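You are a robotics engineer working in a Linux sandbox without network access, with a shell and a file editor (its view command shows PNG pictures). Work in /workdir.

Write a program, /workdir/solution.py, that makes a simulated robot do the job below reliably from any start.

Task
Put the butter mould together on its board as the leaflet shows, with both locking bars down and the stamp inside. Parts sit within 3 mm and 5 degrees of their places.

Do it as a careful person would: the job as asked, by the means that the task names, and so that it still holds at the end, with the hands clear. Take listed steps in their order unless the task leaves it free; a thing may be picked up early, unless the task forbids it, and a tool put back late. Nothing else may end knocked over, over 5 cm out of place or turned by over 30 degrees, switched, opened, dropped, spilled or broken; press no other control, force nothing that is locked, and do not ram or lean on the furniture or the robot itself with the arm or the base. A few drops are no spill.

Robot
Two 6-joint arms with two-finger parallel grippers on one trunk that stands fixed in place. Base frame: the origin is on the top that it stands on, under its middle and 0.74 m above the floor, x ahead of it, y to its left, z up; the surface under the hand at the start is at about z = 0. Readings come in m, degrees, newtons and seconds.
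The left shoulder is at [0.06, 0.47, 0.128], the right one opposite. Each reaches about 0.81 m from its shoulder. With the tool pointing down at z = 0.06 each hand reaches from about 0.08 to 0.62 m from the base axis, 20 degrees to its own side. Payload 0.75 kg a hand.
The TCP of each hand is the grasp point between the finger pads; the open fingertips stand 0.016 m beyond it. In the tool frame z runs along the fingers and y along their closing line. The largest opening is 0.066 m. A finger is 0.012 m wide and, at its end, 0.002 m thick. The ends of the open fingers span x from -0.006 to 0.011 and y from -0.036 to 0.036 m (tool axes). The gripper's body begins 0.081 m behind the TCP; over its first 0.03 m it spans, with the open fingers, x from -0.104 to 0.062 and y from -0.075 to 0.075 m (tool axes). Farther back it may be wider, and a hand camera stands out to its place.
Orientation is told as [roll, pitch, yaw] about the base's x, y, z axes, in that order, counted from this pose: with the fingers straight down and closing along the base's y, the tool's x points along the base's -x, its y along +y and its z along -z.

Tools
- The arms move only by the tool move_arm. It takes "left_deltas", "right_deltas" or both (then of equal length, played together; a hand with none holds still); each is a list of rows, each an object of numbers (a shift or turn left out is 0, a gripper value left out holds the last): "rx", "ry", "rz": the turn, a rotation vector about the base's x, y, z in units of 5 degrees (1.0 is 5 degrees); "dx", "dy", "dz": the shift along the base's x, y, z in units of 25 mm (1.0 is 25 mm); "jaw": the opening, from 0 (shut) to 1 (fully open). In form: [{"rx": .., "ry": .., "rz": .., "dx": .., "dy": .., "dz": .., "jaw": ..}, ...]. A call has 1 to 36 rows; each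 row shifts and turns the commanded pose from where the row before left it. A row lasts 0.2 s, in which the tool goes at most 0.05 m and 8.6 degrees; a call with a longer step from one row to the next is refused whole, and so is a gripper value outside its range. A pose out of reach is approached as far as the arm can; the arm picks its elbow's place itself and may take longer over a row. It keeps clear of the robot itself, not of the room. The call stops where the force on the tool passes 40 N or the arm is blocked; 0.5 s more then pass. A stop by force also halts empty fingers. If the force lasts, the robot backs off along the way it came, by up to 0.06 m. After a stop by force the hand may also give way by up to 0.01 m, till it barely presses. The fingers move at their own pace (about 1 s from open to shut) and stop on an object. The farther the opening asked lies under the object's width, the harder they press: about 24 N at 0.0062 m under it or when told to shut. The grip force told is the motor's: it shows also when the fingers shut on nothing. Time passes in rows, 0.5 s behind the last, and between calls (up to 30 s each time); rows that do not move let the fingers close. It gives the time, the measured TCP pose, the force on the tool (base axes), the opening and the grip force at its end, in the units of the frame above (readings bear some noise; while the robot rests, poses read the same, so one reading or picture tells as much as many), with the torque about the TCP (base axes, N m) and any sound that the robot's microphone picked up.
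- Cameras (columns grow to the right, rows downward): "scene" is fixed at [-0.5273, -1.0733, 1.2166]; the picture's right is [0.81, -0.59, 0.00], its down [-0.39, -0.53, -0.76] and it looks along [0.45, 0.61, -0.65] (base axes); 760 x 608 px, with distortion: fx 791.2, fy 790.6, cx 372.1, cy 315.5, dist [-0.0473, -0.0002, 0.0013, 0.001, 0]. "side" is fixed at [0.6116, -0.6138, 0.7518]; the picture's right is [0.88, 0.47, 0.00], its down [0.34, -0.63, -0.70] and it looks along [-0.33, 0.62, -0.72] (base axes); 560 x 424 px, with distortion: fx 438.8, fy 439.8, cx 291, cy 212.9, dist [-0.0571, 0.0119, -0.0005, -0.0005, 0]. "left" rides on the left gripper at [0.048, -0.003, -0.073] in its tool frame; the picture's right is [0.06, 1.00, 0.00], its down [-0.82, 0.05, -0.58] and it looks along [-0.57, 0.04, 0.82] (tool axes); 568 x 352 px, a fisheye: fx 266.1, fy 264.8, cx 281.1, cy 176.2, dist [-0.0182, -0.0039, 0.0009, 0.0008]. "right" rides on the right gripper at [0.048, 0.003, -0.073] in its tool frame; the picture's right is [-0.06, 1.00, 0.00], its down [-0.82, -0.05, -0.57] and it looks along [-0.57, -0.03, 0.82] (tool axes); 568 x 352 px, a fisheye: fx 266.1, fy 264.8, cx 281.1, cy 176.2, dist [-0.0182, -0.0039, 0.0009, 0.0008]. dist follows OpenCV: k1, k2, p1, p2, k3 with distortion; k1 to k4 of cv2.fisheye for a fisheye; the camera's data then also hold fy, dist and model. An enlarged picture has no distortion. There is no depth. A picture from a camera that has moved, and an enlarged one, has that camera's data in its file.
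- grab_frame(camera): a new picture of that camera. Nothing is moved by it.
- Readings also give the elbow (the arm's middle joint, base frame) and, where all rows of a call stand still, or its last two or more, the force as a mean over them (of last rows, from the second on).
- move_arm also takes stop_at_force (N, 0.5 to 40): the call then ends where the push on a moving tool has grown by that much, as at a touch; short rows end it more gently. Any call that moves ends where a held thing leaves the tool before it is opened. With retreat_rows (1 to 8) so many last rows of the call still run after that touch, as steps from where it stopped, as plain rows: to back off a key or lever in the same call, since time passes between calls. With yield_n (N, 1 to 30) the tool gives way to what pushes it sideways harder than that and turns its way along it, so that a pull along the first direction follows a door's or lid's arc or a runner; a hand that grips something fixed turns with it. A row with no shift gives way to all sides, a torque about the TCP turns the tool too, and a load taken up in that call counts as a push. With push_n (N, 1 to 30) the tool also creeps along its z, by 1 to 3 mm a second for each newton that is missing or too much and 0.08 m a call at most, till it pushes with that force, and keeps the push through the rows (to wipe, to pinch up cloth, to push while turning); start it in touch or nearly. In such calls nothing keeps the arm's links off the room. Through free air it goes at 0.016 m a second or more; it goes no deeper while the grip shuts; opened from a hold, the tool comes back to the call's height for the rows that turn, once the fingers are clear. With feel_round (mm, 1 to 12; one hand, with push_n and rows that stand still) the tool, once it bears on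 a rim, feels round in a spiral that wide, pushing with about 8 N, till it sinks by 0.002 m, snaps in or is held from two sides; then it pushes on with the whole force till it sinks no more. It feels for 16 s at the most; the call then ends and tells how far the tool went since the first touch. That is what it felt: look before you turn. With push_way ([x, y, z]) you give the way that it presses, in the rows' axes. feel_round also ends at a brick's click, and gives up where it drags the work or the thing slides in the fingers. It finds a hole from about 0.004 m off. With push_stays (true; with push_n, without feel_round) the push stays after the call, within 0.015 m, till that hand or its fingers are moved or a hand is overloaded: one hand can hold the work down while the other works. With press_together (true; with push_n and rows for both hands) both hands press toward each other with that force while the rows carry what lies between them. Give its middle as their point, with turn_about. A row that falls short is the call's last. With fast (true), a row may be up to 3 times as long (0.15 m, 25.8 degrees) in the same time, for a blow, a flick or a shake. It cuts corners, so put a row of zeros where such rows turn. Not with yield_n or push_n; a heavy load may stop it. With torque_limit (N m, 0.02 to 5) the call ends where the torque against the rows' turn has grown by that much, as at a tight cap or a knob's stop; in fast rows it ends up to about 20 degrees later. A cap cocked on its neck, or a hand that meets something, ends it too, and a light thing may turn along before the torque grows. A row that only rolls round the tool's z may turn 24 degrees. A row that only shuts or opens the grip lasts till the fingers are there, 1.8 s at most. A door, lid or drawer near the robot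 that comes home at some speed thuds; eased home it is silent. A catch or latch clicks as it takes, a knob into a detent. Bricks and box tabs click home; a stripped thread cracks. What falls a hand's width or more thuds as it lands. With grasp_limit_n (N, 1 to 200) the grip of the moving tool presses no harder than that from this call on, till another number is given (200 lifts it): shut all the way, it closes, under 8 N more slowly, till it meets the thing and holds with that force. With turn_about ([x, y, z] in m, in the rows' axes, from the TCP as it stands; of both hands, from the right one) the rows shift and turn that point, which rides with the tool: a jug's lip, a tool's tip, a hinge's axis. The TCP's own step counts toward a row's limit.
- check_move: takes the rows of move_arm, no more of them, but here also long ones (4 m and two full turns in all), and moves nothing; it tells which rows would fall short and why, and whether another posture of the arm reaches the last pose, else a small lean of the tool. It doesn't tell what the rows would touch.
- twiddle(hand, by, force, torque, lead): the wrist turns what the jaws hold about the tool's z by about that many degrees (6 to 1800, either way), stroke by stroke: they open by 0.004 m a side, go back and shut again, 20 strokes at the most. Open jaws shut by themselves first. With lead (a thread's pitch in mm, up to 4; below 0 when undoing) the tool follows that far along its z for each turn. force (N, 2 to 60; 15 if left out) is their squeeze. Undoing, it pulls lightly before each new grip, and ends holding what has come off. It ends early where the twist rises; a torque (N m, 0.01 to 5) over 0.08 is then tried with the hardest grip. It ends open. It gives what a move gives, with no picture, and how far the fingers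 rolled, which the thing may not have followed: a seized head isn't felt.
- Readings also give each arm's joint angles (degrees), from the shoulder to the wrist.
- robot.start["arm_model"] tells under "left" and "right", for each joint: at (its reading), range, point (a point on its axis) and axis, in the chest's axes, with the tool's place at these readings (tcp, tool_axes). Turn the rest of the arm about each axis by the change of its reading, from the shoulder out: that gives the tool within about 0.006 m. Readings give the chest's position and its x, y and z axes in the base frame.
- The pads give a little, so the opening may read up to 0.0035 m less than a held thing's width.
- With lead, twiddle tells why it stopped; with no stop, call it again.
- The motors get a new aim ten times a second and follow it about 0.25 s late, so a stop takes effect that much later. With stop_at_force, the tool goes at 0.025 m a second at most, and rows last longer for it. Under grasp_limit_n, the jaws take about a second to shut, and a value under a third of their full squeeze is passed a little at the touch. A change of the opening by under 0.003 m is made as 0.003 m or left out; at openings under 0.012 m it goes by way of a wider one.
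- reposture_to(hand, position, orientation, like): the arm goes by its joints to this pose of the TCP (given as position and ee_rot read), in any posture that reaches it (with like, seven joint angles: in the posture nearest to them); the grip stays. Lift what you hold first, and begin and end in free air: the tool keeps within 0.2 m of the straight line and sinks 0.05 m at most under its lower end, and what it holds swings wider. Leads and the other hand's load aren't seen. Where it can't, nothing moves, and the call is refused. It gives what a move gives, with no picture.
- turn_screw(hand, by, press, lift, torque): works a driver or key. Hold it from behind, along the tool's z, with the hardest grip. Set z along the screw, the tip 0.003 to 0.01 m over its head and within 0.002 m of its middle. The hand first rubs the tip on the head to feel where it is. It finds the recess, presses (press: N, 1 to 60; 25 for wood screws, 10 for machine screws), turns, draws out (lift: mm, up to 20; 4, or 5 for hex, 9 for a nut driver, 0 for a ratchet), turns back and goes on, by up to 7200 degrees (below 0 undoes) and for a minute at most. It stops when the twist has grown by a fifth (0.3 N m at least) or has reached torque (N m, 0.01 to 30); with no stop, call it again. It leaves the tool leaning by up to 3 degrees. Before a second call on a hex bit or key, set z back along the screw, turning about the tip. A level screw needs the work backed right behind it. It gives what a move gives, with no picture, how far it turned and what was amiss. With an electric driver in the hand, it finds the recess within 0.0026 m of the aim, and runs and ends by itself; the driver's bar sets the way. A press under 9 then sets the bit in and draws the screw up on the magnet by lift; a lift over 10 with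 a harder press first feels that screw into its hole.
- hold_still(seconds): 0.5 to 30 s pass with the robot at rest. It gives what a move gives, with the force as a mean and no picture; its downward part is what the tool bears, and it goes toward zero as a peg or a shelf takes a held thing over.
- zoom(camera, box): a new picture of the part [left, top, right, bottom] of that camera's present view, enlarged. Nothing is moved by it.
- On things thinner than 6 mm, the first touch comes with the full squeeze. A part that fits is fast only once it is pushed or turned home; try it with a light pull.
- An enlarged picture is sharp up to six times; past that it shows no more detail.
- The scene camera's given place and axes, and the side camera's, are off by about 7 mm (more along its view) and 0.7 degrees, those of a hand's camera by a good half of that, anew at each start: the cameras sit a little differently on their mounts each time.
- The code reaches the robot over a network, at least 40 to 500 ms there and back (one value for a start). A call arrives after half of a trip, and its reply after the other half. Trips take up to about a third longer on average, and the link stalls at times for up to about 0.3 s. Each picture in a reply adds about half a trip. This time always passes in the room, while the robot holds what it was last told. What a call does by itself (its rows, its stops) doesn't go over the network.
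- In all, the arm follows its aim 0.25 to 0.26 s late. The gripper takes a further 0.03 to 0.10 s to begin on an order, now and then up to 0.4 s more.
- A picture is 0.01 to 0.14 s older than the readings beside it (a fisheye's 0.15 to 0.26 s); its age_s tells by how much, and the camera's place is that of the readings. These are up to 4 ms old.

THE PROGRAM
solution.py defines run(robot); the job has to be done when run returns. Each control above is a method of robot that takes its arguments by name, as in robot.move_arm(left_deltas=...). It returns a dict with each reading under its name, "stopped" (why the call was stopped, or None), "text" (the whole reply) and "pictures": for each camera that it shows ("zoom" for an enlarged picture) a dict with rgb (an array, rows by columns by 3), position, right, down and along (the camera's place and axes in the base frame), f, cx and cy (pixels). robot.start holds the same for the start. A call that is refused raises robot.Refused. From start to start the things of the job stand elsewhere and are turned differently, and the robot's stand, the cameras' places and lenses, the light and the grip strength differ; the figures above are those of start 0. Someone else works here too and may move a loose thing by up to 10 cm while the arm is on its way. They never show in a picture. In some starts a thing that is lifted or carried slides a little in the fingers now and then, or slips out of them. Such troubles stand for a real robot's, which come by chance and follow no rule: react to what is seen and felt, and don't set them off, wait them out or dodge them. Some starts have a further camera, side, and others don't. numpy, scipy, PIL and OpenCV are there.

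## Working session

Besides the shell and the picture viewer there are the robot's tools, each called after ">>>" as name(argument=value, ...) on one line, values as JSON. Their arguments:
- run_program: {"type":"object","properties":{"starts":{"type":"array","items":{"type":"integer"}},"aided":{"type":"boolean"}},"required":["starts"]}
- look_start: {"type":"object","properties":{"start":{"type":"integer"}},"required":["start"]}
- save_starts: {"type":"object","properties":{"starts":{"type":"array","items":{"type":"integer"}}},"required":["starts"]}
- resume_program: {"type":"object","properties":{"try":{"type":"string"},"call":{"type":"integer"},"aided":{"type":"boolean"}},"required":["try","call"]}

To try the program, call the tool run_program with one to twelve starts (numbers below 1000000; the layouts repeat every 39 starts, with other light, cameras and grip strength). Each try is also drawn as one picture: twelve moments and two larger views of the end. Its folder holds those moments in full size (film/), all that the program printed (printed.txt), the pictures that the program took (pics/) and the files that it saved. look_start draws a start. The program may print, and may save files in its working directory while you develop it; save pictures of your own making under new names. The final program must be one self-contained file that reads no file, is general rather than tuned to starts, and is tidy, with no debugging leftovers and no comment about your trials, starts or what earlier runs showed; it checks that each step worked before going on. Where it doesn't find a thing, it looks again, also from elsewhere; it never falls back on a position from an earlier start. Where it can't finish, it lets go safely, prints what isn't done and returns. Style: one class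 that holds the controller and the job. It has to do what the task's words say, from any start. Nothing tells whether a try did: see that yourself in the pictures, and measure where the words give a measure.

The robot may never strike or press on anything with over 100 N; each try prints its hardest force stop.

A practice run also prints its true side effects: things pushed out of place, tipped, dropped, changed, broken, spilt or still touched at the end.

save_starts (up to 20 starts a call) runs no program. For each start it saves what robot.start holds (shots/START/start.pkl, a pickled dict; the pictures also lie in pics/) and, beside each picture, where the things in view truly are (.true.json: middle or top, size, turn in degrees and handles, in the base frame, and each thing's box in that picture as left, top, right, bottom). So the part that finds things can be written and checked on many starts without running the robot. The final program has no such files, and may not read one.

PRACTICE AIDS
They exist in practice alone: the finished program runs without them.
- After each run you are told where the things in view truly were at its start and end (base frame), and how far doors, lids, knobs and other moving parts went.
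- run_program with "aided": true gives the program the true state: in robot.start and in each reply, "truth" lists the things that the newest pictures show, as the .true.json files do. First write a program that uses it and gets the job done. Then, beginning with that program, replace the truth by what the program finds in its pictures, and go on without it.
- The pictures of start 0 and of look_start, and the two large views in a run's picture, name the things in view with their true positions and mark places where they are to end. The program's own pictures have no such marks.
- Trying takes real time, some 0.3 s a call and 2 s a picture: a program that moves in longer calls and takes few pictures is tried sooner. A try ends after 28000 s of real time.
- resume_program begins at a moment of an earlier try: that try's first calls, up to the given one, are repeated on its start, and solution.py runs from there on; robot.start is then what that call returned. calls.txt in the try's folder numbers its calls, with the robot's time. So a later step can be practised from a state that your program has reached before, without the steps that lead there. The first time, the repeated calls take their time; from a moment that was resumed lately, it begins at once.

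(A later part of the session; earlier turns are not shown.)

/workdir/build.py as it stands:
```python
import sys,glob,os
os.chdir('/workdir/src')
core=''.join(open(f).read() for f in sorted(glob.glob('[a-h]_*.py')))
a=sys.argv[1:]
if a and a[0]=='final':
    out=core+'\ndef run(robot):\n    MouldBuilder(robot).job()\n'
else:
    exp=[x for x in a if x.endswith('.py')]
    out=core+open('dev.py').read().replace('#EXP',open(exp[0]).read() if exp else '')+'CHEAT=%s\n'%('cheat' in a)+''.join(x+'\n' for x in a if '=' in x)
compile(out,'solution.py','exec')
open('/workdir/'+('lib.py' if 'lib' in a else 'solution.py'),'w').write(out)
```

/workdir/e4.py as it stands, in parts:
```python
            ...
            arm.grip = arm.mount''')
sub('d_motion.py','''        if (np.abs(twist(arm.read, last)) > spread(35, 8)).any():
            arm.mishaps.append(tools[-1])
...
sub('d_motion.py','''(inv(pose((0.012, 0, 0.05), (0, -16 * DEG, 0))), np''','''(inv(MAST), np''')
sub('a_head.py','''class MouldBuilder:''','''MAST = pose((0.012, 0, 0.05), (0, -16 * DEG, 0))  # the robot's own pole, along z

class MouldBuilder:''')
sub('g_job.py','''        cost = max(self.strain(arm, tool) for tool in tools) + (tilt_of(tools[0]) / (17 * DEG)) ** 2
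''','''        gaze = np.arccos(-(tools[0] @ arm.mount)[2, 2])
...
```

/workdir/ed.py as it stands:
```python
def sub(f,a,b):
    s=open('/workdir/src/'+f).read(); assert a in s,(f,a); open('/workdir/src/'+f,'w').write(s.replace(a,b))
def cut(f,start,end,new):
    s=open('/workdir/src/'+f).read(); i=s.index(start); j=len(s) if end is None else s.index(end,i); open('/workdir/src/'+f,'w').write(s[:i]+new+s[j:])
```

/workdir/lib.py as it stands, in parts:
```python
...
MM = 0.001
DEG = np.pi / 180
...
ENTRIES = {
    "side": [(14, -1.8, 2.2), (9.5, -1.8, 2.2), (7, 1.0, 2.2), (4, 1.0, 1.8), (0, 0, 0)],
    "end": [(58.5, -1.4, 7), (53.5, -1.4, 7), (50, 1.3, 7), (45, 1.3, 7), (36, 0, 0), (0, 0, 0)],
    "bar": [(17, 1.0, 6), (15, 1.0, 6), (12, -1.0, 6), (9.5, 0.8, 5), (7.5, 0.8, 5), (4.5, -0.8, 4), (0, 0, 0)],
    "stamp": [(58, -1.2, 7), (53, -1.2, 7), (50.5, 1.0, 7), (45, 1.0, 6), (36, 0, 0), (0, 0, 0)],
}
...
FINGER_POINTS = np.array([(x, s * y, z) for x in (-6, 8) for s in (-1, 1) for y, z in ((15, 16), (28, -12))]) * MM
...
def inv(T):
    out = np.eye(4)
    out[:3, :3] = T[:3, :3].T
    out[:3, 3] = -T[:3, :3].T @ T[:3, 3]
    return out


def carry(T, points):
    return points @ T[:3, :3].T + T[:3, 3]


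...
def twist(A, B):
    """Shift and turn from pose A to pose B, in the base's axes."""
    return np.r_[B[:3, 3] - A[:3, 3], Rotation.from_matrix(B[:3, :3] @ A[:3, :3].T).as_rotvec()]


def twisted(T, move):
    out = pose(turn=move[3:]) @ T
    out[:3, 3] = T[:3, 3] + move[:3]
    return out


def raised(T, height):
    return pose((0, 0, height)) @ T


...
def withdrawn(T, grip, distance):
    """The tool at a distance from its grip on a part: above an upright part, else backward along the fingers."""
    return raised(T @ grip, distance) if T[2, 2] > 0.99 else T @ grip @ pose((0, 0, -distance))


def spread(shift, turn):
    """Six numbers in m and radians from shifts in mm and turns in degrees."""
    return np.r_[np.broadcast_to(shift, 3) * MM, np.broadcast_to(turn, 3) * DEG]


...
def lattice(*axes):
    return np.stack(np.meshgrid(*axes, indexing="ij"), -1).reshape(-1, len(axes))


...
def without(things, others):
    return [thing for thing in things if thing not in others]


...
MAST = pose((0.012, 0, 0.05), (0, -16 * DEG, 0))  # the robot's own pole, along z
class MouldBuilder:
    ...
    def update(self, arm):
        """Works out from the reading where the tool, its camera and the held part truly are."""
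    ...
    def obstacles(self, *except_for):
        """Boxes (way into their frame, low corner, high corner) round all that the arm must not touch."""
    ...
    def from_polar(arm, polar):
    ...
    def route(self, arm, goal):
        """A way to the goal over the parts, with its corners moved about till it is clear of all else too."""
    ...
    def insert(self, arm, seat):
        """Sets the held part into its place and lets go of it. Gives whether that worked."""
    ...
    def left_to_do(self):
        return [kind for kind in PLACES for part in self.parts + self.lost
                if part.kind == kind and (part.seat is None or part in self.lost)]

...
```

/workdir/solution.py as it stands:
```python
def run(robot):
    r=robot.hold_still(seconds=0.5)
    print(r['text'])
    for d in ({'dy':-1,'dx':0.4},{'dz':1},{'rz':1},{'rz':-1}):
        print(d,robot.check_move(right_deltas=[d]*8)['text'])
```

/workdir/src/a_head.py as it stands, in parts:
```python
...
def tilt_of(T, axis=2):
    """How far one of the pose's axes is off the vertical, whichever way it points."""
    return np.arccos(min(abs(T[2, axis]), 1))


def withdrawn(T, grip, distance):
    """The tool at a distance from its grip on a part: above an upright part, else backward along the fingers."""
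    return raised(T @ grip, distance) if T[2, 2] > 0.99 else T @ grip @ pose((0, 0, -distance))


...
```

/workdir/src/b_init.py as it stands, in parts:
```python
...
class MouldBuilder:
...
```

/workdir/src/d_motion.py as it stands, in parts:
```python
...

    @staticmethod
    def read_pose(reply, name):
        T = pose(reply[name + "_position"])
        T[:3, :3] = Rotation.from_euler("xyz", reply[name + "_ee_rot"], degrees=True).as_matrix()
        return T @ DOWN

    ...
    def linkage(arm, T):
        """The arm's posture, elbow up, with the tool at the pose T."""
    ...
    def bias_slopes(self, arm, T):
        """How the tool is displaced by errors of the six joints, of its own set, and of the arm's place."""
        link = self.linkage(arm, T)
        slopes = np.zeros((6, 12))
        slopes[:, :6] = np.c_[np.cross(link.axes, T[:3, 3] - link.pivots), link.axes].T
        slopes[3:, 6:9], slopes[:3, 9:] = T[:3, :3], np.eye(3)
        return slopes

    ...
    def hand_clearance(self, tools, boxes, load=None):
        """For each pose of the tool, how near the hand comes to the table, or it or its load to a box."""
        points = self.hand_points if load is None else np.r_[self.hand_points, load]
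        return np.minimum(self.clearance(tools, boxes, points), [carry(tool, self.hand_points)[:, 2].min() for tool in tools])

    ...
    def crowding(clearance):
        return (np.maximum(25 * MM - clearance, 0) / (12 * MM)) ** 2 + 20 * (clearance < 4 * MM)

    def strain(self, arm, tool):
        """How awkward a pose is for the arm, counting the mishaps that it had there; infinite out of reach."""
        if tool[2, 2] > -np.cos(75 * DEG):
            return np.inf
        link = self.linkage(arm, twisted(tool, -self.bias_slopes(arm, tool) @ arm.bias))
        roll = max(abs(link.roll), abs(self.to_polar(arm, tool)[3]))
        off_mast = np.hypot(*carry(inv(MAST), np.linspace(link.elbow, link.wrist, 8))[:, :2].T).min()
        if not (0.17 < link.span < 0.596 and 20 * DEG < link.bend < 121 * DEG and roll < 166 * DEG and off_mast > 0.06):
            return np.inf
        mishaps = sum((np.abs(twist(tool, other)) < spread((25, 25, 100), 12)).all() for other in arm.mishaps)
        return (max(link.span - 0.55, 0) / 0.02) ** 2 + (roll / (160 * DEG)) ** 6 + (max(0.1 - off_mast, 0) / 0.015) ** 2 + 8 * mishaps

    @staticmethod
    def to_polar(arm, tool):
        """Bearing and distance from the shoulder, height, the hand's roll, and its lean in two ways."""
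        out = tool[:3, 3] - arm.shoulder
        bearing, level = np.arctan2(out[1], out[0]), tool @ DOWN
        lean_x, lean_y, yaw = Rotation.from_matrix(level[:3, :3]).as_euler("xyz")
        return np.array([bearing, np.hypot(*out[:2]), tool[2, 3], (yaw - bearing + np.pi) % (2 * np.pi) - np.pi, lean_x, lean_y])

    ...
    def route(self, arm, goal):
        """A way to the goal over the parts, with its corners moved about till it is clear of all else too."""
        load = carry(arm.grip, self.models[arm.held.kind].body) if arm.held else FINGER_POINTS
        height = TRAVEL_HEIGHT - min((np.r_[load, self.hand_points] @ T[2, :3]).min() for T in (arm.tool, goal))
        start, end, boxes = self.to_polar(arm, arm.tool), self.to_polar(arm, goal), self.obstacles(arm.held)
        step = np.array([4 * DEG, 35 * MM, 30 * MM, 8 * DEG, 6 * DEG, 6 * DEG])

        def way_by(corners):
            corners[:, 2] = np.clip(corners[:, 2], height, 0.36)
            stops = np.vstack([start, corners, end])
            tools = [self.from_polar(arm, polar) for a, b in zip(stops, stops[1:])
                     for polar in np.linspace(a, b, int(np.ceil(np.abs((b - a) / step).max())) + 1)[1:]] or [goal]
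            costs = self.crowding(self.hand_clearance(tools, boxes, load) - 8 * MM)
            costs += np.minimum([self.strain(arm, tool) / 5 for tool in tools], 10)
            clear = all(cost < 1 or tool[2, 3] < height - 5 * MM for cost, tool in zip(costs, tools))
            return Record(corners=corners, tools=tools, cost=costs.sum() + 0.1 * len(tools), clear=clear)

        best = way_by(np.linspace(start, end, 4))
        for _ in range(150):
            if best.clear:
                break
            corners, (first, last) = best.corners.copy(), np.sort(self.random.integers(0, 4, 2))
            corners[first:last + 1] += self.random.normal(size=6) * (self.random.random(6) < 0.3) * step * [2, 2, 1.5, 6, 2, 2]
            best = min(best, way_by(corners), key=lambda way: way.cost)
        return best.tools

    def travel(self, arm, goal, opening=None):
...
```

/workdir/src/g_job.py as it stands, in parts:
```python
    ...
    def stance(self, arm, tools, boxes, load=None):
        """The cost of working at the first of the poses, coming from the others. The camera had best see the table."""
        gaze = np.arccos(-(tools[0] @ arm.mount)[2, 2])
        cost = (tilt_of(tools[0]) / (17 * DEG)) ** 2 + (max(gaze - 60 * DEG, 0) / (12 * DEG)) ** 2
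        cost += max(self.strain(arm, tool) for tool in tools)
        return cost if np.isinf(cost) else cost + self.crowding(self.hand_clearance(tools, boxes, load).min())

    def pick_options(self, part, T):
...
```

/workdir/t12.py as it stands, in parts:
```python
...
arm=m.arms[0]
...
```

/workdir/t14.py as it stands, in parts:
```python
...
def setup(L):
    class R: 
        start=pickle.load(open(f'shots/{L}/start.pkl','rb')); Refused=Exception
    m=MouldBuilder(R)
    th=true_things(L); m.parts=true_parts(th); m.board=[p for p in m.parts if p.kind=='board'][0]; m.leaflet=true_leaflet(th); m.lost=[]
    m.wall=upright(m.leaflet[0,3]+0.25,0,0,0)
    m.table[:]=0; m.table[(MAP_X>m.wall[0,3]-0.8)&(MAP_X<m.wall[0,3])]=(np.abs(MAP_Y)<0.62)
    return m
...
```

>>> resume_program(try="019_start46", call=204)

```text
start 46: the program ran to its end; ended at 261 s after 5 calls; force stops 0; side effects: none; picture: runs/020_start46/film.png
truly, at the start (base frame, m): mould board middle [0.162, 0.08, 0.011], turned -89.0 degrees; grooved mould side middle [-0.127, 0.076, 0.03], turned 54.0 degrees; mould end middle [0.045, -0.119, 0.026], turned -65.0 degrees; notched locking bar middle [0.225, -0.379, 0.014], turned 25.0 degrees; grooved mould side middle [0.279, 0.2, 0.03], turned -83.0 degrees; mould end middle [-0.044, -0.269, 0.026], turned -77.0 degrees; notched locking bar middle [0.193, -0.148, 0.014], turned 16.0 degrees; butter stamp middle [0.009, 0.218, 0.042], turned -102.0 degrees; mould leaflet middle [0.439, -0.018, 0.133], turned -89.0 degrees
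truly, at the end (base frame, m): mould board middle [0.162, 0.082, 0.011], turned -89.0 degrees; grooved mould side middle [0.2, 0.082, 0.044], turned 91.0 degrees; mould end middle [0.162, 0.026, 0.048], turned -90.0 degrees; notched locking bar middle [0.225, -0.379, 0.014], turned 25.0 degrees; grooved mould side middle [0.124, 0.082, 0.044], turned -89.0 degrees; mould end middle [-0.168, 0.015, 0.026], turned 134.0 degrees; notched locking bar middle [0.193, -0.148, 0.014], turned 16.0 degrees; butter stamp middle [0.009, 0.218, 0.042], turned -102.0 degrees
t: 259.8
left_position: [0.3059, 0.4971, 0.2538]
left_ee_rot: [7.1, -0.1, 4.6]
left_wrist_force: [0.6, 1.4, -0.1]
left_mean force: [0.0, -0.08, -0.01]
left_torque: [0.03, 0.0, 0.02]
left_grip_width: 0.0347
left_grip_force: 0.0
left_joint angles: [-0.6, -20.9, 0.0, 106.6, -7.1, 94.7, 3.4]
left_elbow: [0.0091, 0.4691, 0.4302]
right_position: [-0.1903, 0.0966, 0.1431]
right_ee_rot: [13.9, -7.8, 74.6]
right_wrist_force: [-0.2, 1.2, 0.4]
right_mean force: [-0.53, 0.53, 0.56]
right_torque: [-0.02, -0.01, 0.01]
right_grip_width: 0.0399
right_grip_force: 0.1
right_joint angles: [111.8, 57.0, 0.0, 14.8, 6.5, 93.7, 37.4]
right_elbow: [-0.0449, -0.206, 0.2409]
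chest position: [-0.0, 0.0002, 0.1279]
chest axes: [[1.0, 0.0, 0.0], [0.0, 1.0, 0.0], [0.0, 0.0, 1.0]]
{'dy': -1, 'dx': 0.4} right hand would fall short: row 1, 2, 3, 4, 5, 6, 7, 8 (row 1: the arm would meet the robot's body; short by 0.027 m and 0.0 degrees; no clear posture reaches the last pose from here; it does with the tool turned by [4.0, 14.0, 2.0] degrees about the base axes)
{'dz': 1} right hand would fall short: row 1, 2, 3, 4, 5, 6, 7, 8 (row 1: the arm is stretched; short by 0.024 m and 0.0 degrees; no clear posture reaches the last pose from here)
{'rz': 1} right hand would fall short: row 1, 2, 3, 4, 5, 6, 7, 8 (row 1: the arm would meet the robot's body; short by 0.001 m and 4.0 degrees; no clear posture reaches the last pose from here; it does with the tool turned by [27.0, -10.0, -9.0] degrees about the base axes)
{'rz': -1} every row is in reach
```

```bash
cd /workdir && cat ed.py && python3 - <<'E'
from ed import *
cut('d_motion.py','    def strain(self, arm, tool):','    @staticmethod\n    def to_polar','''    def strain(self, arm, tool):
        """How awkward a pose is for the arm, counting the mishaps that it had there; over 100 out of reach."""
        link = self.linkage(arm, twisted(tool, -self.bias_slopes(arm, tool) @ arm.bias))
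        roll = max(abs(link.roll), abs(self.to_polar(arm, tool)[3]))
        off_mast = np.hypot(*carry(inv(MAST), np.linspace(link.elbow, link.wrist, 12))[:, :2].T).min()
        beyond = max(max(0.17 - link.span, link.span - 0.596, 0.07 - off_mast) / (10 * MM),
                     max(20 * DEG - link.bend, link.bend - 121 * DEG, roll - 166 * DEG, np.arccos(-tool[2, 2]) - 75 * DEG) / (5 * DEG))
        if beyond > 0:
            return 100 + 20 * beyond
        mishaps = sum((np.abs(twist(tool, other)) < spread((25, 25, 100), 12)).all() for other in arm.mishaps)
        return (max(link.span - 0.55, 0) / 0.02) ** 2 + (roll / (160 * DEG)) ** 6 + (max(0.11 - off_mast, 0) / 0.015) ** 2 + 8 * mishaps

''')
sub('d_motion.py','''        """A way to the goal over the parts, with its corners moved about till it is clear of all else too."""''',
'''        """A way to the goal over the parts: straight on, or drawn in toward the shoulder, and bent till it is clear."""''')
sub('d_motion.py','''            costs += np.minimum([self.strain(arm, tool) / 5 for tool in tools], 10)
''','''            costs += [self.strain(arm, tool) / 5 for tool in tools]
''')
sub('d_motion.py','''        best = way_by(np.linspace(start, end, 4))
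        for _ in range(150):
            if best.clear:
                break
            corners, (first, last) = best.corners.copy(), np.sort(self.random.integers(0, 4, 2))
            corners[first:last + 1] += self.random.normal(size=6) * (self.random.random(6) < 0.3) * step * [2, 2, 1.5, 6, 2, 2]
            best = min(best, way_by(corners), key=lambda way: way.cost)
        return best.tools
''','''        def drawn_in(aside, distance, early, late):
            corners = np.array([start, start, end, end])
            corners[:2, 0] += aside * DEG
            corners[1:3, 1] = distance
            corners[1:3, 3:] = start[3:] + np.outer((early, late), end[3:] - start[3:])
            return corners

        def bent(corners):
            corners, (first, last) = corners.copy(), np.sort(self.random.integers(0, 4, 2))
            corners[first:last + 1] += self.random.normal(size=6) * (self.random.random(6) < 0.3) * step * [2, 2, 1.5, 6, 2, 2]
            return corners

        best = way_by(np.linspace(start, end, 4))
        for plan in [*lattice((0, -8, 8), (0.28, 0.36), (0, 1), (1, 0))] + [None] * 120:
            if not best.clear:
                best = min(best, way_by(bent(best.corners) if plan is None else drawn_in(*plan)), key=lambda way: way.cost)
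        return best.tools
''')
sub('g_job.py','''        cost += max(self.strain(arm, tool) for tool in tools)
        return cost if np.isinf(cost) else cost + self.crowding(self.hand_clearance(tools, boxes, load).min())
''','''        strain = max(self.strain(arm, tool) for tool in tools)
        return np.inf if strain >= 100 else cost + strain + self.crowding(self.hand_clearance(tools, boxes, load).min())
''')
E
python3 build.py lib; cat t12.py | head -50; cat t14.py
```

```text
def sub(f,a,b):
    s=open('/workdir/src/'+f).read(); assert a in s,(f,a); open('/workdir/src/'+f,'w').write(s.replace(a,b))
def cut(f,start,end,new):
    s=open('/workdir/src/'+f).read(); i=s.index(start); j=len(s) if end is None else s.index(end,i); open('/workdir/src/'+f,'w').write(s[:i]+new+s[j:])
from lib import *
import pickle
class R: 
    start=pickle.load(open('shots/0/start.pkl','rb')); Refused=Exception
m=MouldBuilder(R)
out=pickle.load(open('runs/015_start0/probe.pkl','rb'))
arm=m.arms[0]
B=m.obstacles()
dense=np.vstack([box_points(l,h,8) for l,h in HAND_BOXES])*MM
for z,ang,yaw,k,why,short,T,T0 in out:
    if 'body' not in why: 
        print(z,ang,yaw,k,why); continue
    if k<8: print(z,ang,yaw,k,'early'); continue
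    d=unit(T[:3,3]-T0[:3,3]); S=pose(-d*short)@T
    l=m.linkage(arm,S)
    fa=np.linspace(l.elbow,l.wrist,20)
    print(z,ang,yaw,k,np.round(S[:2,3]*1000),'base %.0f mast %.0f | coarse %.0f fore %.0f'%(1000*m.clearance([S],B[:2],dense)[0],1000*m.clearance([S],B[2:3],dense)[0],1000*m.clearance([S],B[:3],m.hand_points)[0],1000*m.clearance([np.eye(4)],B[2:3],fa)[0]))
from lib import *
import pickle,sys,time
def setup(L):
    class R: 
        start=pickle.load(open(f'shots/{L}/start.pkl','rb')); Refused=Exception
    m=MouldBuilder(R)
    th=true_things(L); m.parts=true_parts(th); m.board=[p for p in m.parts if p.kind=='board'][0]; m.leaflet=true_leaflet(th); m.lost=[]
    m.wall=upright(m.leaflet[0,3]+0.25,0,0,0)
    m.table[:]=0; m.table[(MAP_X>m.wall[0,3]-0.8)&(MAP_X<m.wall[0,3])]=(np.abs(MAP_Y)<0.62)
    return m
if __name__=='__main__':
  rng=np.random.default_rng(1)
  for L in map(int,sys.argv[1:]):
    m=setup(L); fall=rng.choice(7)
    n=0;s=''
    while m.left_to_do():
        kind=m.left_to_do()[0]
        if n==fall:
            p=[p for p in m.parts if p.kind==kind and p.seat is None]
            for q in p[1:]: m.parts.remove(q); m.lost.append(q)
            p=p[0]; sg=rng.choice([-1,1])
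            p.T=m.grounded(kind,p.T@pose((0,-sg*0.008,0),(sg*FALLEN[kind]*DEG,0,0))); fall=-1
        t=time.time()
        try: part,arm,hold,goal,seat=m.plan(kind)
        except RuntimeError as e: s+=str(e); break
        if not hold.seats or seat is None:
            c1=m.stance(arm,[part.T@hold.T],m.obstacles(part),FINGER_POINTS); c2=m.stance(arm,[goal@hold.T],m.obstacles(part))
            s+=' %s %s %.0f>%.0f%s c%.0f,%.0f @(%.2f,%.2f) %.0fs |'%(kind,arm.name[0],tilt_of(part.T@hold.T)/DEG,tilt_of(goal@hold.T)/DEG,'c' if (goal@hold.T)[2,0]<0 else 'b',c1,c2,*goal[:2,3],time.time()-t)
        part.T,part.seat=goal,seat
        if seat is not None: n+=1; m.parts+=m.lost; m.lost=[]
    print(L,s,flush=True)
```

```bash
cd /workdir && cat > t15.py <<'E'
from t14 import *
def go(m,arm,goal,name):
    t=time.time(); tools=m.route(arm,goal)
    load = carry(arm.grip, m.models[arm.held.kind].body) if arm.held else FINGER_POINTS
    c=m.hand_clearance(tools,m.obstacles(arm.held),load); st=max(m.strain(arm,x) for x in tools)
    arm.read=tools[-1]; m.update(arm)
    hi=[x for x,T in zip(c[2:-2],tools[2:-2])]
    return ' <%s st%.0f cl%.0f %.0fs>'%(name,st,1000*min(hi),time.time()-t) if hi and (st>6 or min(hi)<0.015) else ''
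for L in map(int,sys.argv[1:]):
    m=setup(L); s=''
    while m.left_to_do():
        kind=m.left_to_do()[0]
        try: part,arm,hold,goal,seat=m.plan(kind)
        except RuntimeError as e: s+=str(e); break
        for o in without(m.arms,[arm]):
            s+=go(m,o,m.from_polar(o,[np.sign(o.shoulder[1])*5*DEG,0.26,0.24,0,0,0]),'park')
        c1=m.stance(arm,[part.T@hold.T],m.obstacles(part),FINGER_POINTS); c2=m.stance(arm,[goal@hold.T],m.obstacles(part))
        s+=' %s%s%s'%(kind[:2],arm.name[0].upper(),'(%.0f,%.0f)'%(c1,c2) if max(c1,c2)>3 else '')+('' if seat is not None else '>(%.2f,%.2f)'%tuple(goal[:2,3]))
        s+=go(m,arm,withdrawn(part.T,hold.T,0.07),'to')
        arm.held,arm.hold,arm.grip=part,hold,inv(hold.T); arm.read=raised(part.T@hold.T,0.04); m.update(arm)
        s+=go(m,arm,raised(goal@hold.T,(ENTRIES[kind][0][0]*MM if seat is not None else 0)+0.03),'carry')
        arm.held=None; part.T,part.seat=goal,seat
        arm.read=raised(goal@hold.T,0.05); m.update(arm)
    print(L,s,flush=True)
E
(python3 t15.py $(seq 0 2 38) > /tmp/a.txt &  python3 t15.py $(seq 1 2 37) > /tmp/b.txt; wait); sort -n /tmp/a.txt /tmp/b.txt
```

```text
0  siL siL enR enR baR baR>(0.14,0.04) baL stL
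1  siL siL enR enR baR baR stL
2  siL siL enR enR baR baR stL
3  siL siL enR enR baR baR stL
4  siL siL enR enR baR baR stL
5  siR siL>(0.16,0.00) siR enR enR>(0.16,0.01) enL baR baR>(0.20,0.00) baL stL
6  siL siL>(0.40,0.13) siL enR enR>(0.34,-0.01) enL baR baR>(0.34,-0.04) baL stL
7  siL siL enR enL(3,1) baR baR>(0.30,-0.02) baL stL
8  siL siL enR enR baR baR stR
9  siL siL enR enR baR baR stL
10  siL siL enR enR>(0.23,0.02) enL baL baR stL
11  siL siL enR enR>(0.15,0.04) enL baR baR>(0.14,-0.04) baL stL
12  siL siL enR enR baR baL stL
13  siL siL enR enR baR baR stL
14  siL siL enR enR baR baR stL
15  siL siL enR enR baR baR stL
16  siL siL enR>(0.17,0.03) enL enR>(0.14,0.03) enL baL baR>(0.24,-0.02) baL stL
17  siL siL enR enR baR baL stL
18  siL siL enR enR baR baL stL
19  siL siL enR enR baR baR stL
20  siL siL enR enR>(0.15,0.01) enL baR baR>(0.14,-0.05) baL stL
21  siL siL enR enR baR baR stL
22  siL siL enR enR>(0.11,0.06) enL baR baR>(0.13,0.07) baL stL
23  siR siL(2,3) enR enR baR baR stL>(0.29,0.01) stR
24  siL siL enR enR <carry st100 cl51 2s> baR baL stL
25  siL siL enR enR baR baR stL
26  siL siL enR enR baR baR stL
27  siL siL enR enR baR baL stL
28  siL siL enR enR>(0.31,-0.01) enL baR baR>(0.22,-0.05) baL stL
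29  siL siL enR enR baR baR stL
30  siR siL enR enR baR baR stL
31  siL siL enL enR>(0.14,-0.00) enL baR baR>(0.18,-0.04) baL stL
32  siL siL enR enR baR baR(5,0) stL
33  siL siL enR enR baR baR stL
35  siL siL enR enR baR baR stL
37  siL siL enR enR baL baR stL/workdir/lib.py:643: RuntimeWarning: invalid value encountered in arccos
  max(20 * DEG - link.bend, link.bend - 121 * DEG, roll - 166 * DEG, np.arccos(-tool[2, 2]) - 75 * DEG) / (5 * DEG))
/workdir/lib.py:643: RuntimeWarning: invalid value encountered in arccos
  max(20 * DEG - link.bend, link.bend - 121 * DEG, roll - 166 * DEG, np.arccos(-tool[2, 2]) - 75 * DEG) / (5 * DEG))
Traceback (most recent call last):
  File "/workdir/t15.py", line 10, in <module>
    m=setup(L); s=''
  File "/workdir/t14.py", line 8, in setup
    m.wall=upright(m.leaflet[0,3]+0.25,0,0,0)
                   ~~~~~~~~~^^^^^
TypeError: 'NoneType' object is not subscriptable
```

```bash
cd /workdir && python3 - <<'E'
from ed import *
sub('a_head.py','''def withdrawn(''','''def off_down(T):
    """How far the pose's z is from pointing straight down."""
    return np.arccos(np.clip(-T[2, 2], -1, 1))


def withdrawn(''')
sub('d_motion.py','np.arccos(-tool[2, 2]) - 75 * DEG','off_down(tool) - 75 * DEG')
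sub('g_job.py','''        gaze = np.arccos(-(tools[0] @ arm.mount)[2, 2])
        cost = (tilt_of(tools[0]) / (17 * DEG)) ** 2 + (max(gaze - 60 * DEG, 0) / (12 * DEG)) ** 2
''','''        cost = (off_down(tools[0]) / (17 * DEG)) ** 2 + (max(off_down(tools[0] @ arm.mount) - 60 * DEG, 0) / (12 * DEG)) ** 2
''')
E
sed -i 's/    m.wall=upright(m.leaflet\[0,3\]+0.25,0,0,0)/    m.wall=upright((m.leaflet[0,3] if m.leaflet is not None else 0.4)+0.25,0,0,0)/' t14.py
python3 build.py lib; python3 t15.py 34 36 38; cat > /tmp/x.py <<'E'
import sys; sys.path.insert(0,'/workdir'); sys.argv=sys.argv[:1]
from t15 import *
m=setup(7); arm=m.arms[1]
for p,r in (([-0.1903, 0.0966, 0.1431],[13.9, -7.8, 74.6]),([-0.1716,0.0197,0.0798],[0,0,44]),([-0.1716,0.0197,0.0798],[0,0,-136]),([-0.1716,0.0197,0.17],[0,0,44])):
    arm.read=MouldBuilder.read_pose({'right_position':p,'right_ee_rot':r},'right'); m.update(arm)
    t=time.time(); tools=m.route(arm,m.from_polar(arm,[-5*DEG,0.26,0.24,0,0,0]))
    print(round(time.time()-t),[int(m.strain(arm,x)) for x in tools], int(1000*m.hand_clearance(tools,m.obstacles(),FINGER_POINTS).min()))
E
python3 /tmp/x.py
```

```text
34  siR siL(3,1) enL enL baL baL stR
36  siL siL enR enR baR baR stL
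38  siL siL enR enR>(0.16,0.02) enL baR baR>(0.17,0.03) baL stL
1 [3, 0, 0, 0, 0, 0, 0, 0, 0, 0, 0, 0, 0, 0, 0, 0, 0, 0, 0, 0, 0, 0, 0, 0, 0, 0, 0, 0, 0, 0, 0, 0, 0, 0, 0, 0, 0, 0, 0, 0, 0, 0, 0, 0, 0, 0, 0, 0, 0] 26
1 [0, 1, 2, 0, 0, 0, 0, 0, 0, 0, 0, 0, 0, 0, 0, 0, 0, 0, 0, 0, 0, 0, 0, 0, 0, 0, 0, 0, 0, 0, 0, 0, 0, 0, 0, 0, 0, 0, 0, 0, 0, 0, 0, 0, 0, 0] 20
1 [0, 1, 2, 0, 0, 0, 0, 0, 0, 0, 0, 0, 0, 0, 0, 0, 0, 0, 0, 0, 0, 0, 0, 0, 0, 0, 0, 0, 0, 0, 0, 0, 0, 0, 0, 0, 0, 0, 0, 0, 0, 0, 0, 0, 0] 20
1 [4, 3, 2, 2, 0, 0, 0, 0, 0, 0, 0, 0, 0, 0, 0, 0, 0, 0, 0, 0, 0, 0, 0, 0, 0, 0, 0, 0, 0, 0, 0, 0, 0, 0, 0, 0, 0, 0, 0, 0, 0, 0, 0, 0, 0, 0, 0, 0] 30
```

```bash
cd /workdir && for s in 41 25 44; do echo == $s; grep -v "look \|step\|RELEASE" runs/019_start$s/out.txt | cut -c1-175; done
```

```text
== 41
  12   52 SCAN sssllrrxxx lost [] bo(354,8,-9) en(161,-232,-2) en(248,-291,-4) ba(252,-161,153) si(176,325,-113) si(352,281,-99) ba(378,-340,172) st(465,314,113)
  13   59 PLAN side left lean 0>0 up [-0. -0.  1.] [ 0.  0. 41.] from [0.352 0.281] to [0.36  0.045 0.014] 
  20   70 SAY Looking again: the side is the other way round.
  32   88 SCAN sssllrrxxx lost [] bo(354,8,-9) en(161,-232,-2) en(248,-290,-4) ba(252,-161,153) si(175,324,-113) si(352,281,81) ba(378,-339,172) st(465,314,113)
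  32   88 PLAN side left lean 0>0 up [-0.  0.  1.] [ 0.  0. 41.] from [0.352 0.281] to [0.36  0.045 0.014] 
  72  145 WORK side True calls 18
  80  155 PLAN side left lean 8>8 up [-0.  0.  1.] [ 0.  0. 41.] from [0.175 0.324] to [ 0.348 -0.03   0.014] 
  85  162 SAY Looking again: the side is the other way round.
  97  181 SCAN sssllrrxxx lost [] bo(353,8,-9) en(161,-232,-2) en(248,-290,-4) ba(252,-161,153) si(175,324,67) ba(378,-339,172) st(465,314,113)
  97  182 PLAN side left lean 16>16 up [ 0. -0.  1.] [ 0.  0. 41.] from [0.175 0.324] to [ 0.348 -0.03   0.014] 
 126  223 WORK side True calls 9
 134  235 PLAN end right lean 8>8 up [ 0. -0.  1.] [ 0.  0. 38.] from [ 0.248 -0.29 ] to [0.298 0.016 0.022] 
 185  308 WORK end True calls 26
 193  320 PLAN end right lean 16>16 up [-0.  0.  1.] [ 0.  0. 38.] from [ 0.161 -0.232] to [0.409 0.    0.022] 
 242  393 WORK end True calls 29
 250  405 PLAN bar right lean 8>8 up [-0.  0.  1.] [ 0.  0. 25.] from [ 0.378 -0.339] to [0.272 0.021 0.056] 
 263  424 FORGET bar [ 0.385 -0.296  0.127]
 263  424   STOPPED the bar slipped out of the fingers stopped in row 6 (right hand): the held thing left the tool; the commanded pose is now the measured one
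 263  424 SAY Looking again: the bar slipped out of the fingers.
 275  446 SCAN rrssssllxxxx lost [] bo(353,8,-9) ba(252,-160,153) st(465,315,113) ba(384,-332,160 up[-0. -1.  0.])
 275  447 PLAN bar right lean 8>8 up [ 0. -0.  1.] [ 0.  0. 25.] from [ 0.252 -0.16 ] to [0.271 0.021 0.056] 
 320  518 WORK bar True calls 21
 328  535 PLAN bar right lean 34>56 up [ 0. -1.  0.] [ 9. -7. 14.] from [ 0.383 -0.332] to [ 0.196 -0.18   0.064] RELAY
 348  568 FORGET bar [ 0.348 -0.277  0.182]
 348  568   STOPPED the bar slipped out of the fingers stopped in row 14 (right hand): the held thing left the tool; the commanded pose is now the measured one
 348  568 SAY Looking again: the bar slipped out of the fingers.
 360  590 SCAN ssssllrrxxxx lost [] bo(353,8,-9) st(465,315,113) ba(351,-292,3 up[ 0.  1. -0.])
 360  595 PLAN bar right lean 34>56 up [ 0.  1. -0.] [-9.  7. 14.] from [ 0.351 -0.292] to [ 0.104 -0.2    0.064] RELAY
 392  658 SETDOWN [-1.    -0.004 -0.001] low 0.1 [-1.5 -1.   5.4]
 397  693 PLAN bar right lean 50>40 up [-1.  0. -0.] [ 0.  0. 25.] from [ 0.104 -0.201] to [ 0.336 -0.156  0.   ] RELAY
 416  741 FORGET bar [ 0.338 -0.153  0.045]
 416  741   STOPPED the bar slipped out of the fingers stopped in row 26 (right hand): the held thing left the tool; the commanded pose is now the measured one
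 416  741 SAY Looking again: the bar slipped out of the fingers.
 430  771 SCAN ssssllrrxxxx lost [] bo(353,8,-9) st(465,315,113) ba(338,-110,139 up[-0. -1. -0.])
 430  776 PLAN bar right lean 34>56 up [-0. -1. -0.] [-9. -7. 14.] from [ 0.338 -0.11 ] to [ 0.164 -0.2    0.064] RELAY
 462  826 SETDOWN [-1.    -0.002  0.004] low -0.3 [ 1.9 -1.2  6.4]
 467  849 PLAN bar right lean 50>40 up [-1. -0. -0.] [ 0.  0. 25.] from [ 0.163 -0.201] to [ 0.372 -0.144  0.   ] RELAY
 484  896 FORGET bar [ 0.374 -0.149  0.045]
 484  896   STOPPED the bar slipped out of the fingers stopped in row 34 (right hand): the held thing left the tool; the commanded pose is now the measured one
 484  896 SAY Looking again: the bar slipped out of the fingers.
 498  929 SCAN ssssllrrxxxx lost [] bo(353,8,-9) st(464,315,113) ba(407,-137,10 up[-0. -1.  0.])
 498  932 PLAN bar right lean 34>56 up [-0. -1.  0.] [-9. -7. 14.] from [ 0.407 -0.137] to [ 0.176 -0.216  0.064] RELAY
 529  978 SETDOWN [-1.    -0.004  0.004] low -0.3 [0.4 1.  4.7]
 534 1006 PLAN bar right lean 50>40 up [-1.  0. -0.] [ 0.  0. 25.] from [ 0.176 -0.218] to [ 0.312 -0.156  0.   ] RELAY
 566 1073 SETDOWN [ 0.002 -0.006  1.   ] low -0.3 [-2.1 -2.6  7. ]
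 571 1079 PLAN bar right lean 16>16 up [ 0. -0.  1.] [ 0.  0. 25.] from [ 0.311 -0.157] to [ 0.436 -0.004  0.056] 
 615 1157 WORK bar True calls 23
 623 1169 PLAN stamp left lean 8>8 up [ 0. -0.  1.] [ 0.  0. 73.] from [0.464 0.315] to [0.354 0.009 0.022] 
 670 1239 WORK stamp True calls 25
 678 1250 SAY The mould is put together.
 681 1255 END sim 867.100 robot wall 1054.874
== 25
  12   61 SCAN sssllrrxxx lost [] bo(197,-10,2) en(285,-145,150) en(86,-169,148) si(377,284,41) ba(388,-130,79) st(123,288,32) ba(407,-266,134) si(211,321,87)
  13   66 PLAN side left lean 0>0 up [ 0. -0.  1.] [ 0.  0. 41.] from [0.211 0.321] to [0.195 0.028 0.014] 
  55  122 WORK side True calls 21
  63  132 PLAN side left lean 0>0 up [ 0. -0.  1.] [ 0.  0. 41.] from [0.377 0.285] to [ 0.199 -0.049  0.014] 
 102  182 WORK side True calls 17
 110  192 PLAN end right lean 0>0 up [0. 0. 1.] [ 0.  0. 38.] from [ 0.086 -0.168] to [ 0.14  -0.013  0.022] 
 125  213 FORGET end [ 0.11  -0.088  0.122]
 125  213   STOPPED the end slipped out of the fingers stopped in row 9 (right hand): the held thing left the tool; the commanded pose is now the measured one
 125  213 SAY Looking again: the end slipped out of the fingers.
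 137  232 SCAN rrssssllxxxx lost [] bo(196,-10,2) en(286,-145,150) ba(389,-130,80) st(124,288,32) ba(407,-265,134) en(58,-73,129)
 137  233 PLAN end right lean 0>0 up [-0. -0.  1.] [ 0.  0. 38.] from [ 0.286 -0.145] to [ 0.14  -0.012  0.022] 
 151  252 FORGET end [ 0.263 -0.108  0.128]
 151  252   STOPPED the end slipped out of the fingers stopped in row 8 (right hand): the held thing left the tool; the commanded pose is now the measured one
 151  252 SAY Looking again: the end slipped out of the fingers.
 163  274 SCAN rrssssllxxxx lost [] bo(196,-11,2) ba(389,-131,79) st(124,288,32) ba(407,-266,135) en(58,-73,129) en(282,-131,160)
 163  274 PLAN end right lean 0>0 up [-0.  0.  1.] [ 0.  0. 38.] from [ 0.282 -0.131] to [ 0.14  -0.012  0.022] 
 211  341 WORK end True calls 27
 219  353 PLAN end right lean 8>8 up [-0. -0.  1.] [ 0.  0. 38.] from [ 0.058 -0.073] to [ 0.252 -0.009  0.022] 
 268  427 WORK end True calls 29
 276  438 PLAN bar right lean 0>0 up [-0. -0.  1.] [ 0.  0. 25.] from [ 0.388 -0.131] to [ 0.279 -0.008  0.056] 
 313  495 WORK bar True calls 16
 321  506 PLAN bar right lean 0>0 up [-0. -0.  1.] [ 0.  0. 25.] from [ 0.407 -0.266] to [ 0.113 -0.013  0.056] 
 358  567 WORK bar True calls 15
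 366  578 PLAN stamp left lean 0>0 up [-0.  0.  1.] [ 0.  0. 73.] from [0.124 0.288] to [ 0.196 -0.011  0.022] 
 413  650 WORK stamp True calls 24
 421  668 SAY The mould is put together.
 424  673 END sim 443.000 robot wall 590.940
== 44
  12   57 SCAN sssllrrxxx lost [] si(388,384,15) bo(383,-6,58) en(138,-183,0) si(166,-23,-67) ba(322,-361,2) st(350,222,74) en(364,-252,-6) ba(472,-237,118)
  13   63 PLAN side left lean 8>8 up [-0.  0.  1.] [ 0.  0. 41.] from [0.388 0.384] to [0.351 0.014 0.014] 
  57  133 WORK side True calls 17
  65  146 PLAN side right lean 8>8 up [-0. -0.  1.] [ 0.  0. 41.] from [ 0.166 -0.024] to [ 0.416 -0.025  0.014] 
 106  216 WORK side True calls 16
 114  228 PLAN end right lean 0>0 up [ 0. -0.  1.] [ 0.  0. 38.] from [ 0.364 -0.252] to [ 0.353 -0.053  0.022] 
 166  308 WORK end True calls 25
 174  322 PLAN end right lean 0>0 up [0. 0. 1.] [ 0.  0. 38.] from [ 0.138 -0.183] to [0.168 0.024 0.   ] RELAY
 202  369 SETDOWN [-0.004  0.007  1.   ] low -0.9 [-1.  -1.   8.4]
 207  376 PLAN end left lean 8>8 up [-0. -0.  1.] [ 0.  0. 38.] from [0.167 0.023] to [0.412 0.043 0.022] 
 250  462 WORK end True calls 20
 258  477 PLAN bar right lean 0>0 up [ 0. -0.  1.] [ 0.  0. 25.] from [ 0.322 -0.361] to [ 0.338 -0.076  0.056] 
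 306  564 WORK bar True calls 24
 314  579 PLAN bar right lean 0>0 up [-0. -0.  1.] [ 0.  0. 25.] from [ 0.472 -0.236] to [ 0.168 -0.02   0.   ] RELAY
 343  635 SETDOWN [ 0.001 -0.005  1.   ] low -0.8 [ 0.2 -1.1  6.8]
 348  642 PLAN bar left lean 8>8 up [0. 0. 1.] [ 0.  0. 25.] from [ 0.166 -0.019] to [0.427 0.065 0.056] 
 390  729 WORK bar True calls 16
 398  743 PLAN stamp left lean 16>16 up [ 0. -0.  1.] [ 0.  0. 73.] from [0.35  0.221] to [ 0.383 -0.006  0.022] 
 410  759 SAY Looking again: the stamp is not where it was.
 411  761 FORGET stamp [0.351 0.221 0.041]
 411  761   STOPPED the stamp slipped out of the fingers stopped in row 1 (left hand): the held thing left the tool; the commanded pose is now the measured one
 411  761 SAY Looking again: the stamp slipped out of the fingers.
 425  783 SCAN llssssrrxxxx lost [] bo(383,-5,58) st(348,220,71)
 425  784 PLAN stamp left lean 16>16 up [-0. -0.  1.] [ 0.  0. 73.] from [0.348 0.22 ] to [ 0.383 -0.005  0.022] 
 473  866 WORK stamp True calls 24
 481  880 SAY The mould is put together.
 484  887 END sim 666.000 robot wall 817.101
```

```bash
cd /workdir && sed -n '/ 397  693/,/ 430  771/p;/ 467  849/,/ 498  929/p;/ 534 1006/,/SETDOWN/p' runs/019_start41/out.txt | cut -c1-200; awk '($1>396 && $1<420)||($1>466 && $1<488)||($1>533 && $1<560)' runs/019_start41/sends.txt | cut -d' ' -f1-3,10-; sed -n '410,418p;478,486p' runs/019_start41/calls.txt
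```

```text
 397  693 PLAN bar right lean 50>40 up [-1.  0. -0.] [ 0.  0. 25.] from [ 0.104 -0.201] to [ 0.336 -0.156  0.   ] RELAY
 400  719   look r 1 d [ -4.53  -0.97  -0.82 | -0.60   0.29   0.11]  bo1.00 ba1.00
 402  721   look r 1 d [  0.10  -0.47  -0.50 | -0.08  -0.17   0.01]  ba1.00
 405  723   look r 2 d [ -0.13  -0.17  -0.08 | -0.01   0.05  -0.02]  ba1.00 bo1.00
 414  732   look r 2 d [  0.00   0.00   0.00 |  0.00   0.00   0.00] grip [ -0.49  -0.25  -0.26 | -0.41   0.04  -0.24] ba*1.00 bo0.89
 416  741 FORGET bar [ 0.338 -0.153  0.045]
 416  741   STOPPED the bar slipped out of the fingers stopped in row 26 (right hand): the held thing left the tool; the commanded pose is now the measured one
 416  741 SAY Looking again: the bar slipped out of the fingers.
 430  771 SCAN ssssllrrxxxx lost [] bo(353,8,-9) st(465,315,113) ba(338,-110,139 up[-0. -1. -0.])
 467  849 PLAN bar right lean 50>40 up [-1. -0. -0.] [ 0.  0. 25.] from [ 0.163 -0.201] to [ 0.372 -0.144  0.   ] RELAY
 470  870   look r 1 d [  2.68  -2.29  -0.35 |  0.50   0.08   0.10]  bo1.00 ba0.33 ba1.00
 472  872   look r 1 d [ -0.06   0.04   0.30 |  0.13  -0.04  -0.05]  ba1.00
 475  875   look r 2 d [ -0.19  -0.02  -0.09 |  0.04   0.07   0.04]  ba1.00 bo1.00
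 482  883   look r 2 d [  0.27  -0.16   0.41 | -0.06  -0.14  -0.03] grip [  0.10  -0.72  -0.24 | -0.04  -0.08   0.06] ba*0.99 bo0.83
 484  896 FORGET bar [ 0.374 -0.149  0.045]
 484  896   STOPPED the bar slipped out of the fingers stopped in row 34 (right hand): the held thing left the tool; the commanded pose is now the measured one
 484  896 SAY Looking again: the bar slipped out of the fingers.
 498  929 SCAN ssssllrrxxxx lost [] bo(353,8,-9) st(464,315,113) ba(407,-137,10 up[-0. -1.  0.])
 534 1006 PLAN bar right lean 50>40 up [-1.  0. -0.] [ 0.  0. 25.] from [ 0.176 -0.218] to [ 0.312 -0.156  0.   ] RELAY
 538 1031   look r 1 d [  3.26  -0.90   0.72 |  0.45   0.10  -0.00]  bo1.00 ba1.00
 540 1033   look r 1 d [  0.19  -0.15  -0.31 |  0.11  -0.08   0.01]  ba1.00
 544 1037   look r 2 d [ -0.16  -0.21  -0.10 |  0.02   0.04  -0.05]  ba1.00 bo1.00
 550 1045   look r 2 d [ -0.16   0.62   0.24 |  0.06   0.04   0.16] grip [ -0.15   0.17  -0.38 |  0.14  -0.05  -0.30] ba*0.99 bo1.00
 556 1059   look r 4 d [  0.32   2.39  -4.75 | -0.22  -0.04  -0.17] grip [  3.48   0.09  -2.52 |  0.27  -0.82  -0.07] bo0.98 si0.90 si0.89 ba*0.90 en0.93 ba0.95 en0.42
 561 1066   look r 4 d [ -0.14  -0.20   0.42 |  0.13   0.30  -0.07] grip [  0.03  -0.04   0.33 |  0.01  -0.33  -0.02] bo1.00 ba*0.96 ba0.97 si1.00 en0.97
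 566 1073 SETDOWN [ 0.002 -0.006  1.   ] low -0.3 [-2.1 -2.6  7. ]
399 r 33 136.8 -121.3 122.9 -1.3 -3.5 -0.6 0.046
401 r 3 134.5 -137.5 105.8 0.1 3.1 -0.4 0.031
403 r 2 134.7 -142.6 102.6 0.6 3.3 -0.5 0.031
406 r 5 120.0 -180.0 69.2 1.5 2.5 -1.0 0.031
407 r 1 116.6 -180.7 67.6 0.1 1.5 0.5 0.031
408 r 1 116.6 -180.6 67.6 -0.2 -0.8 -0.4 0.031
409 r 1 116.9 -180.6 67.7 0.5 -1.3 -0.5 0.031
410 r 1 118.2 -180.8 67.7 -1.5 -1.5 -1.0 0.031
411 r 1 118.5 -180.6 67.8 -0.3 -2.2 -0.4 0.0152
412 r 4 120.3 -180.0 106.9 0.6 -0.5 -1.6 0.0152
417 r 1 344.2 -157.1 67.9 -0.1 -0.5 -0.2 0.026
418 r 11 344.1 -154.3 161.2 -0.7 0.4 -1.5 0.026
469 r 26 171.2 -117.4 125.9 0.0 -3.4 0.1 0.046
471 r 3 165.2 -129.6 105.8 1.3 3.2 0.0 0.031
473 r 2 163.9 -136.4 100.4 0.9 3.7 -0.5 0.031
476 r 5 164.1 -176.9 71.6 0.8 2.9 -0.8 0.031
477 r 1 165.5 -177.9 70.4 -0.3 -1.0 1.2 0.031
478 r 1 166.1 -177.5 67.8 -0.4 0.2 0.4 0.031
479 r 1 166.6 -177.8 67.4 -0.7 2.4 5.0 0.0152
480 r 4 165.9 -176.4 102.4 0.1 -0.7 -2.2 0.0152
485 r 1 379.6 -152.1 67.7 0.1 -0.1 0.0 0.026
486 r 11 377.5 -149.8 157.0 -1.0 0.2 -1.1 0.026
537 r 45 161.2 -139.2 123.6 -1.2 -2.9 0.3 0.046
539 r 3 161.5 -151.8 106.1 0.9 3.5 -1.6 0.031
541 r 2 160.8 -154.5 102.6 -0.5 1.4 -0.1 0.031
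542 r 1 161.8 -155.6 101.9 0.0 2.4 -0.1 0.031
545 r 5 170.6 -195.2 70.3 -0.3 2.3 -0.9 0.031
546 r 1 171.7 -196.6 68.3 -0.5 0.5 0.5 0.031
547 r 1 172.6 -196.8 67.8 -0.6 2.3 4.1 0.0152
548 r 4 172.3 -197.6 103.2 -1.2 -0.8 -1.0 0.0152
552 r 27 321.5 -162.1 66.2 0.8 0.5 0.7 0.015
557 r 3 313.5 -161.7 49.3 -0.1 1.0 -0.2 0.015
410 502.5 s move_arm
411 503.8 s move_arm
412 505.3 s move_arm
413 505.6 s zoom
414 506.0 s zoom
415 506.6 s check_move
416 512.7 s move_arm
417 514.1 s move_arm
418 517.0 s move_arm
478 611.8 s move_arm
479 613.0 s move_arm
480 614.6 s move_arm
481 614.9 s zoom
482 615.2 s zoom
483 615.8 s check_move
484 623.4 s move_arm
485 624.7 s move_arm
486 627.7 s move_arm
```

```bash
cd /workdir && python3 build.py "SETBACKS=14"
```

```text
(no output)
```

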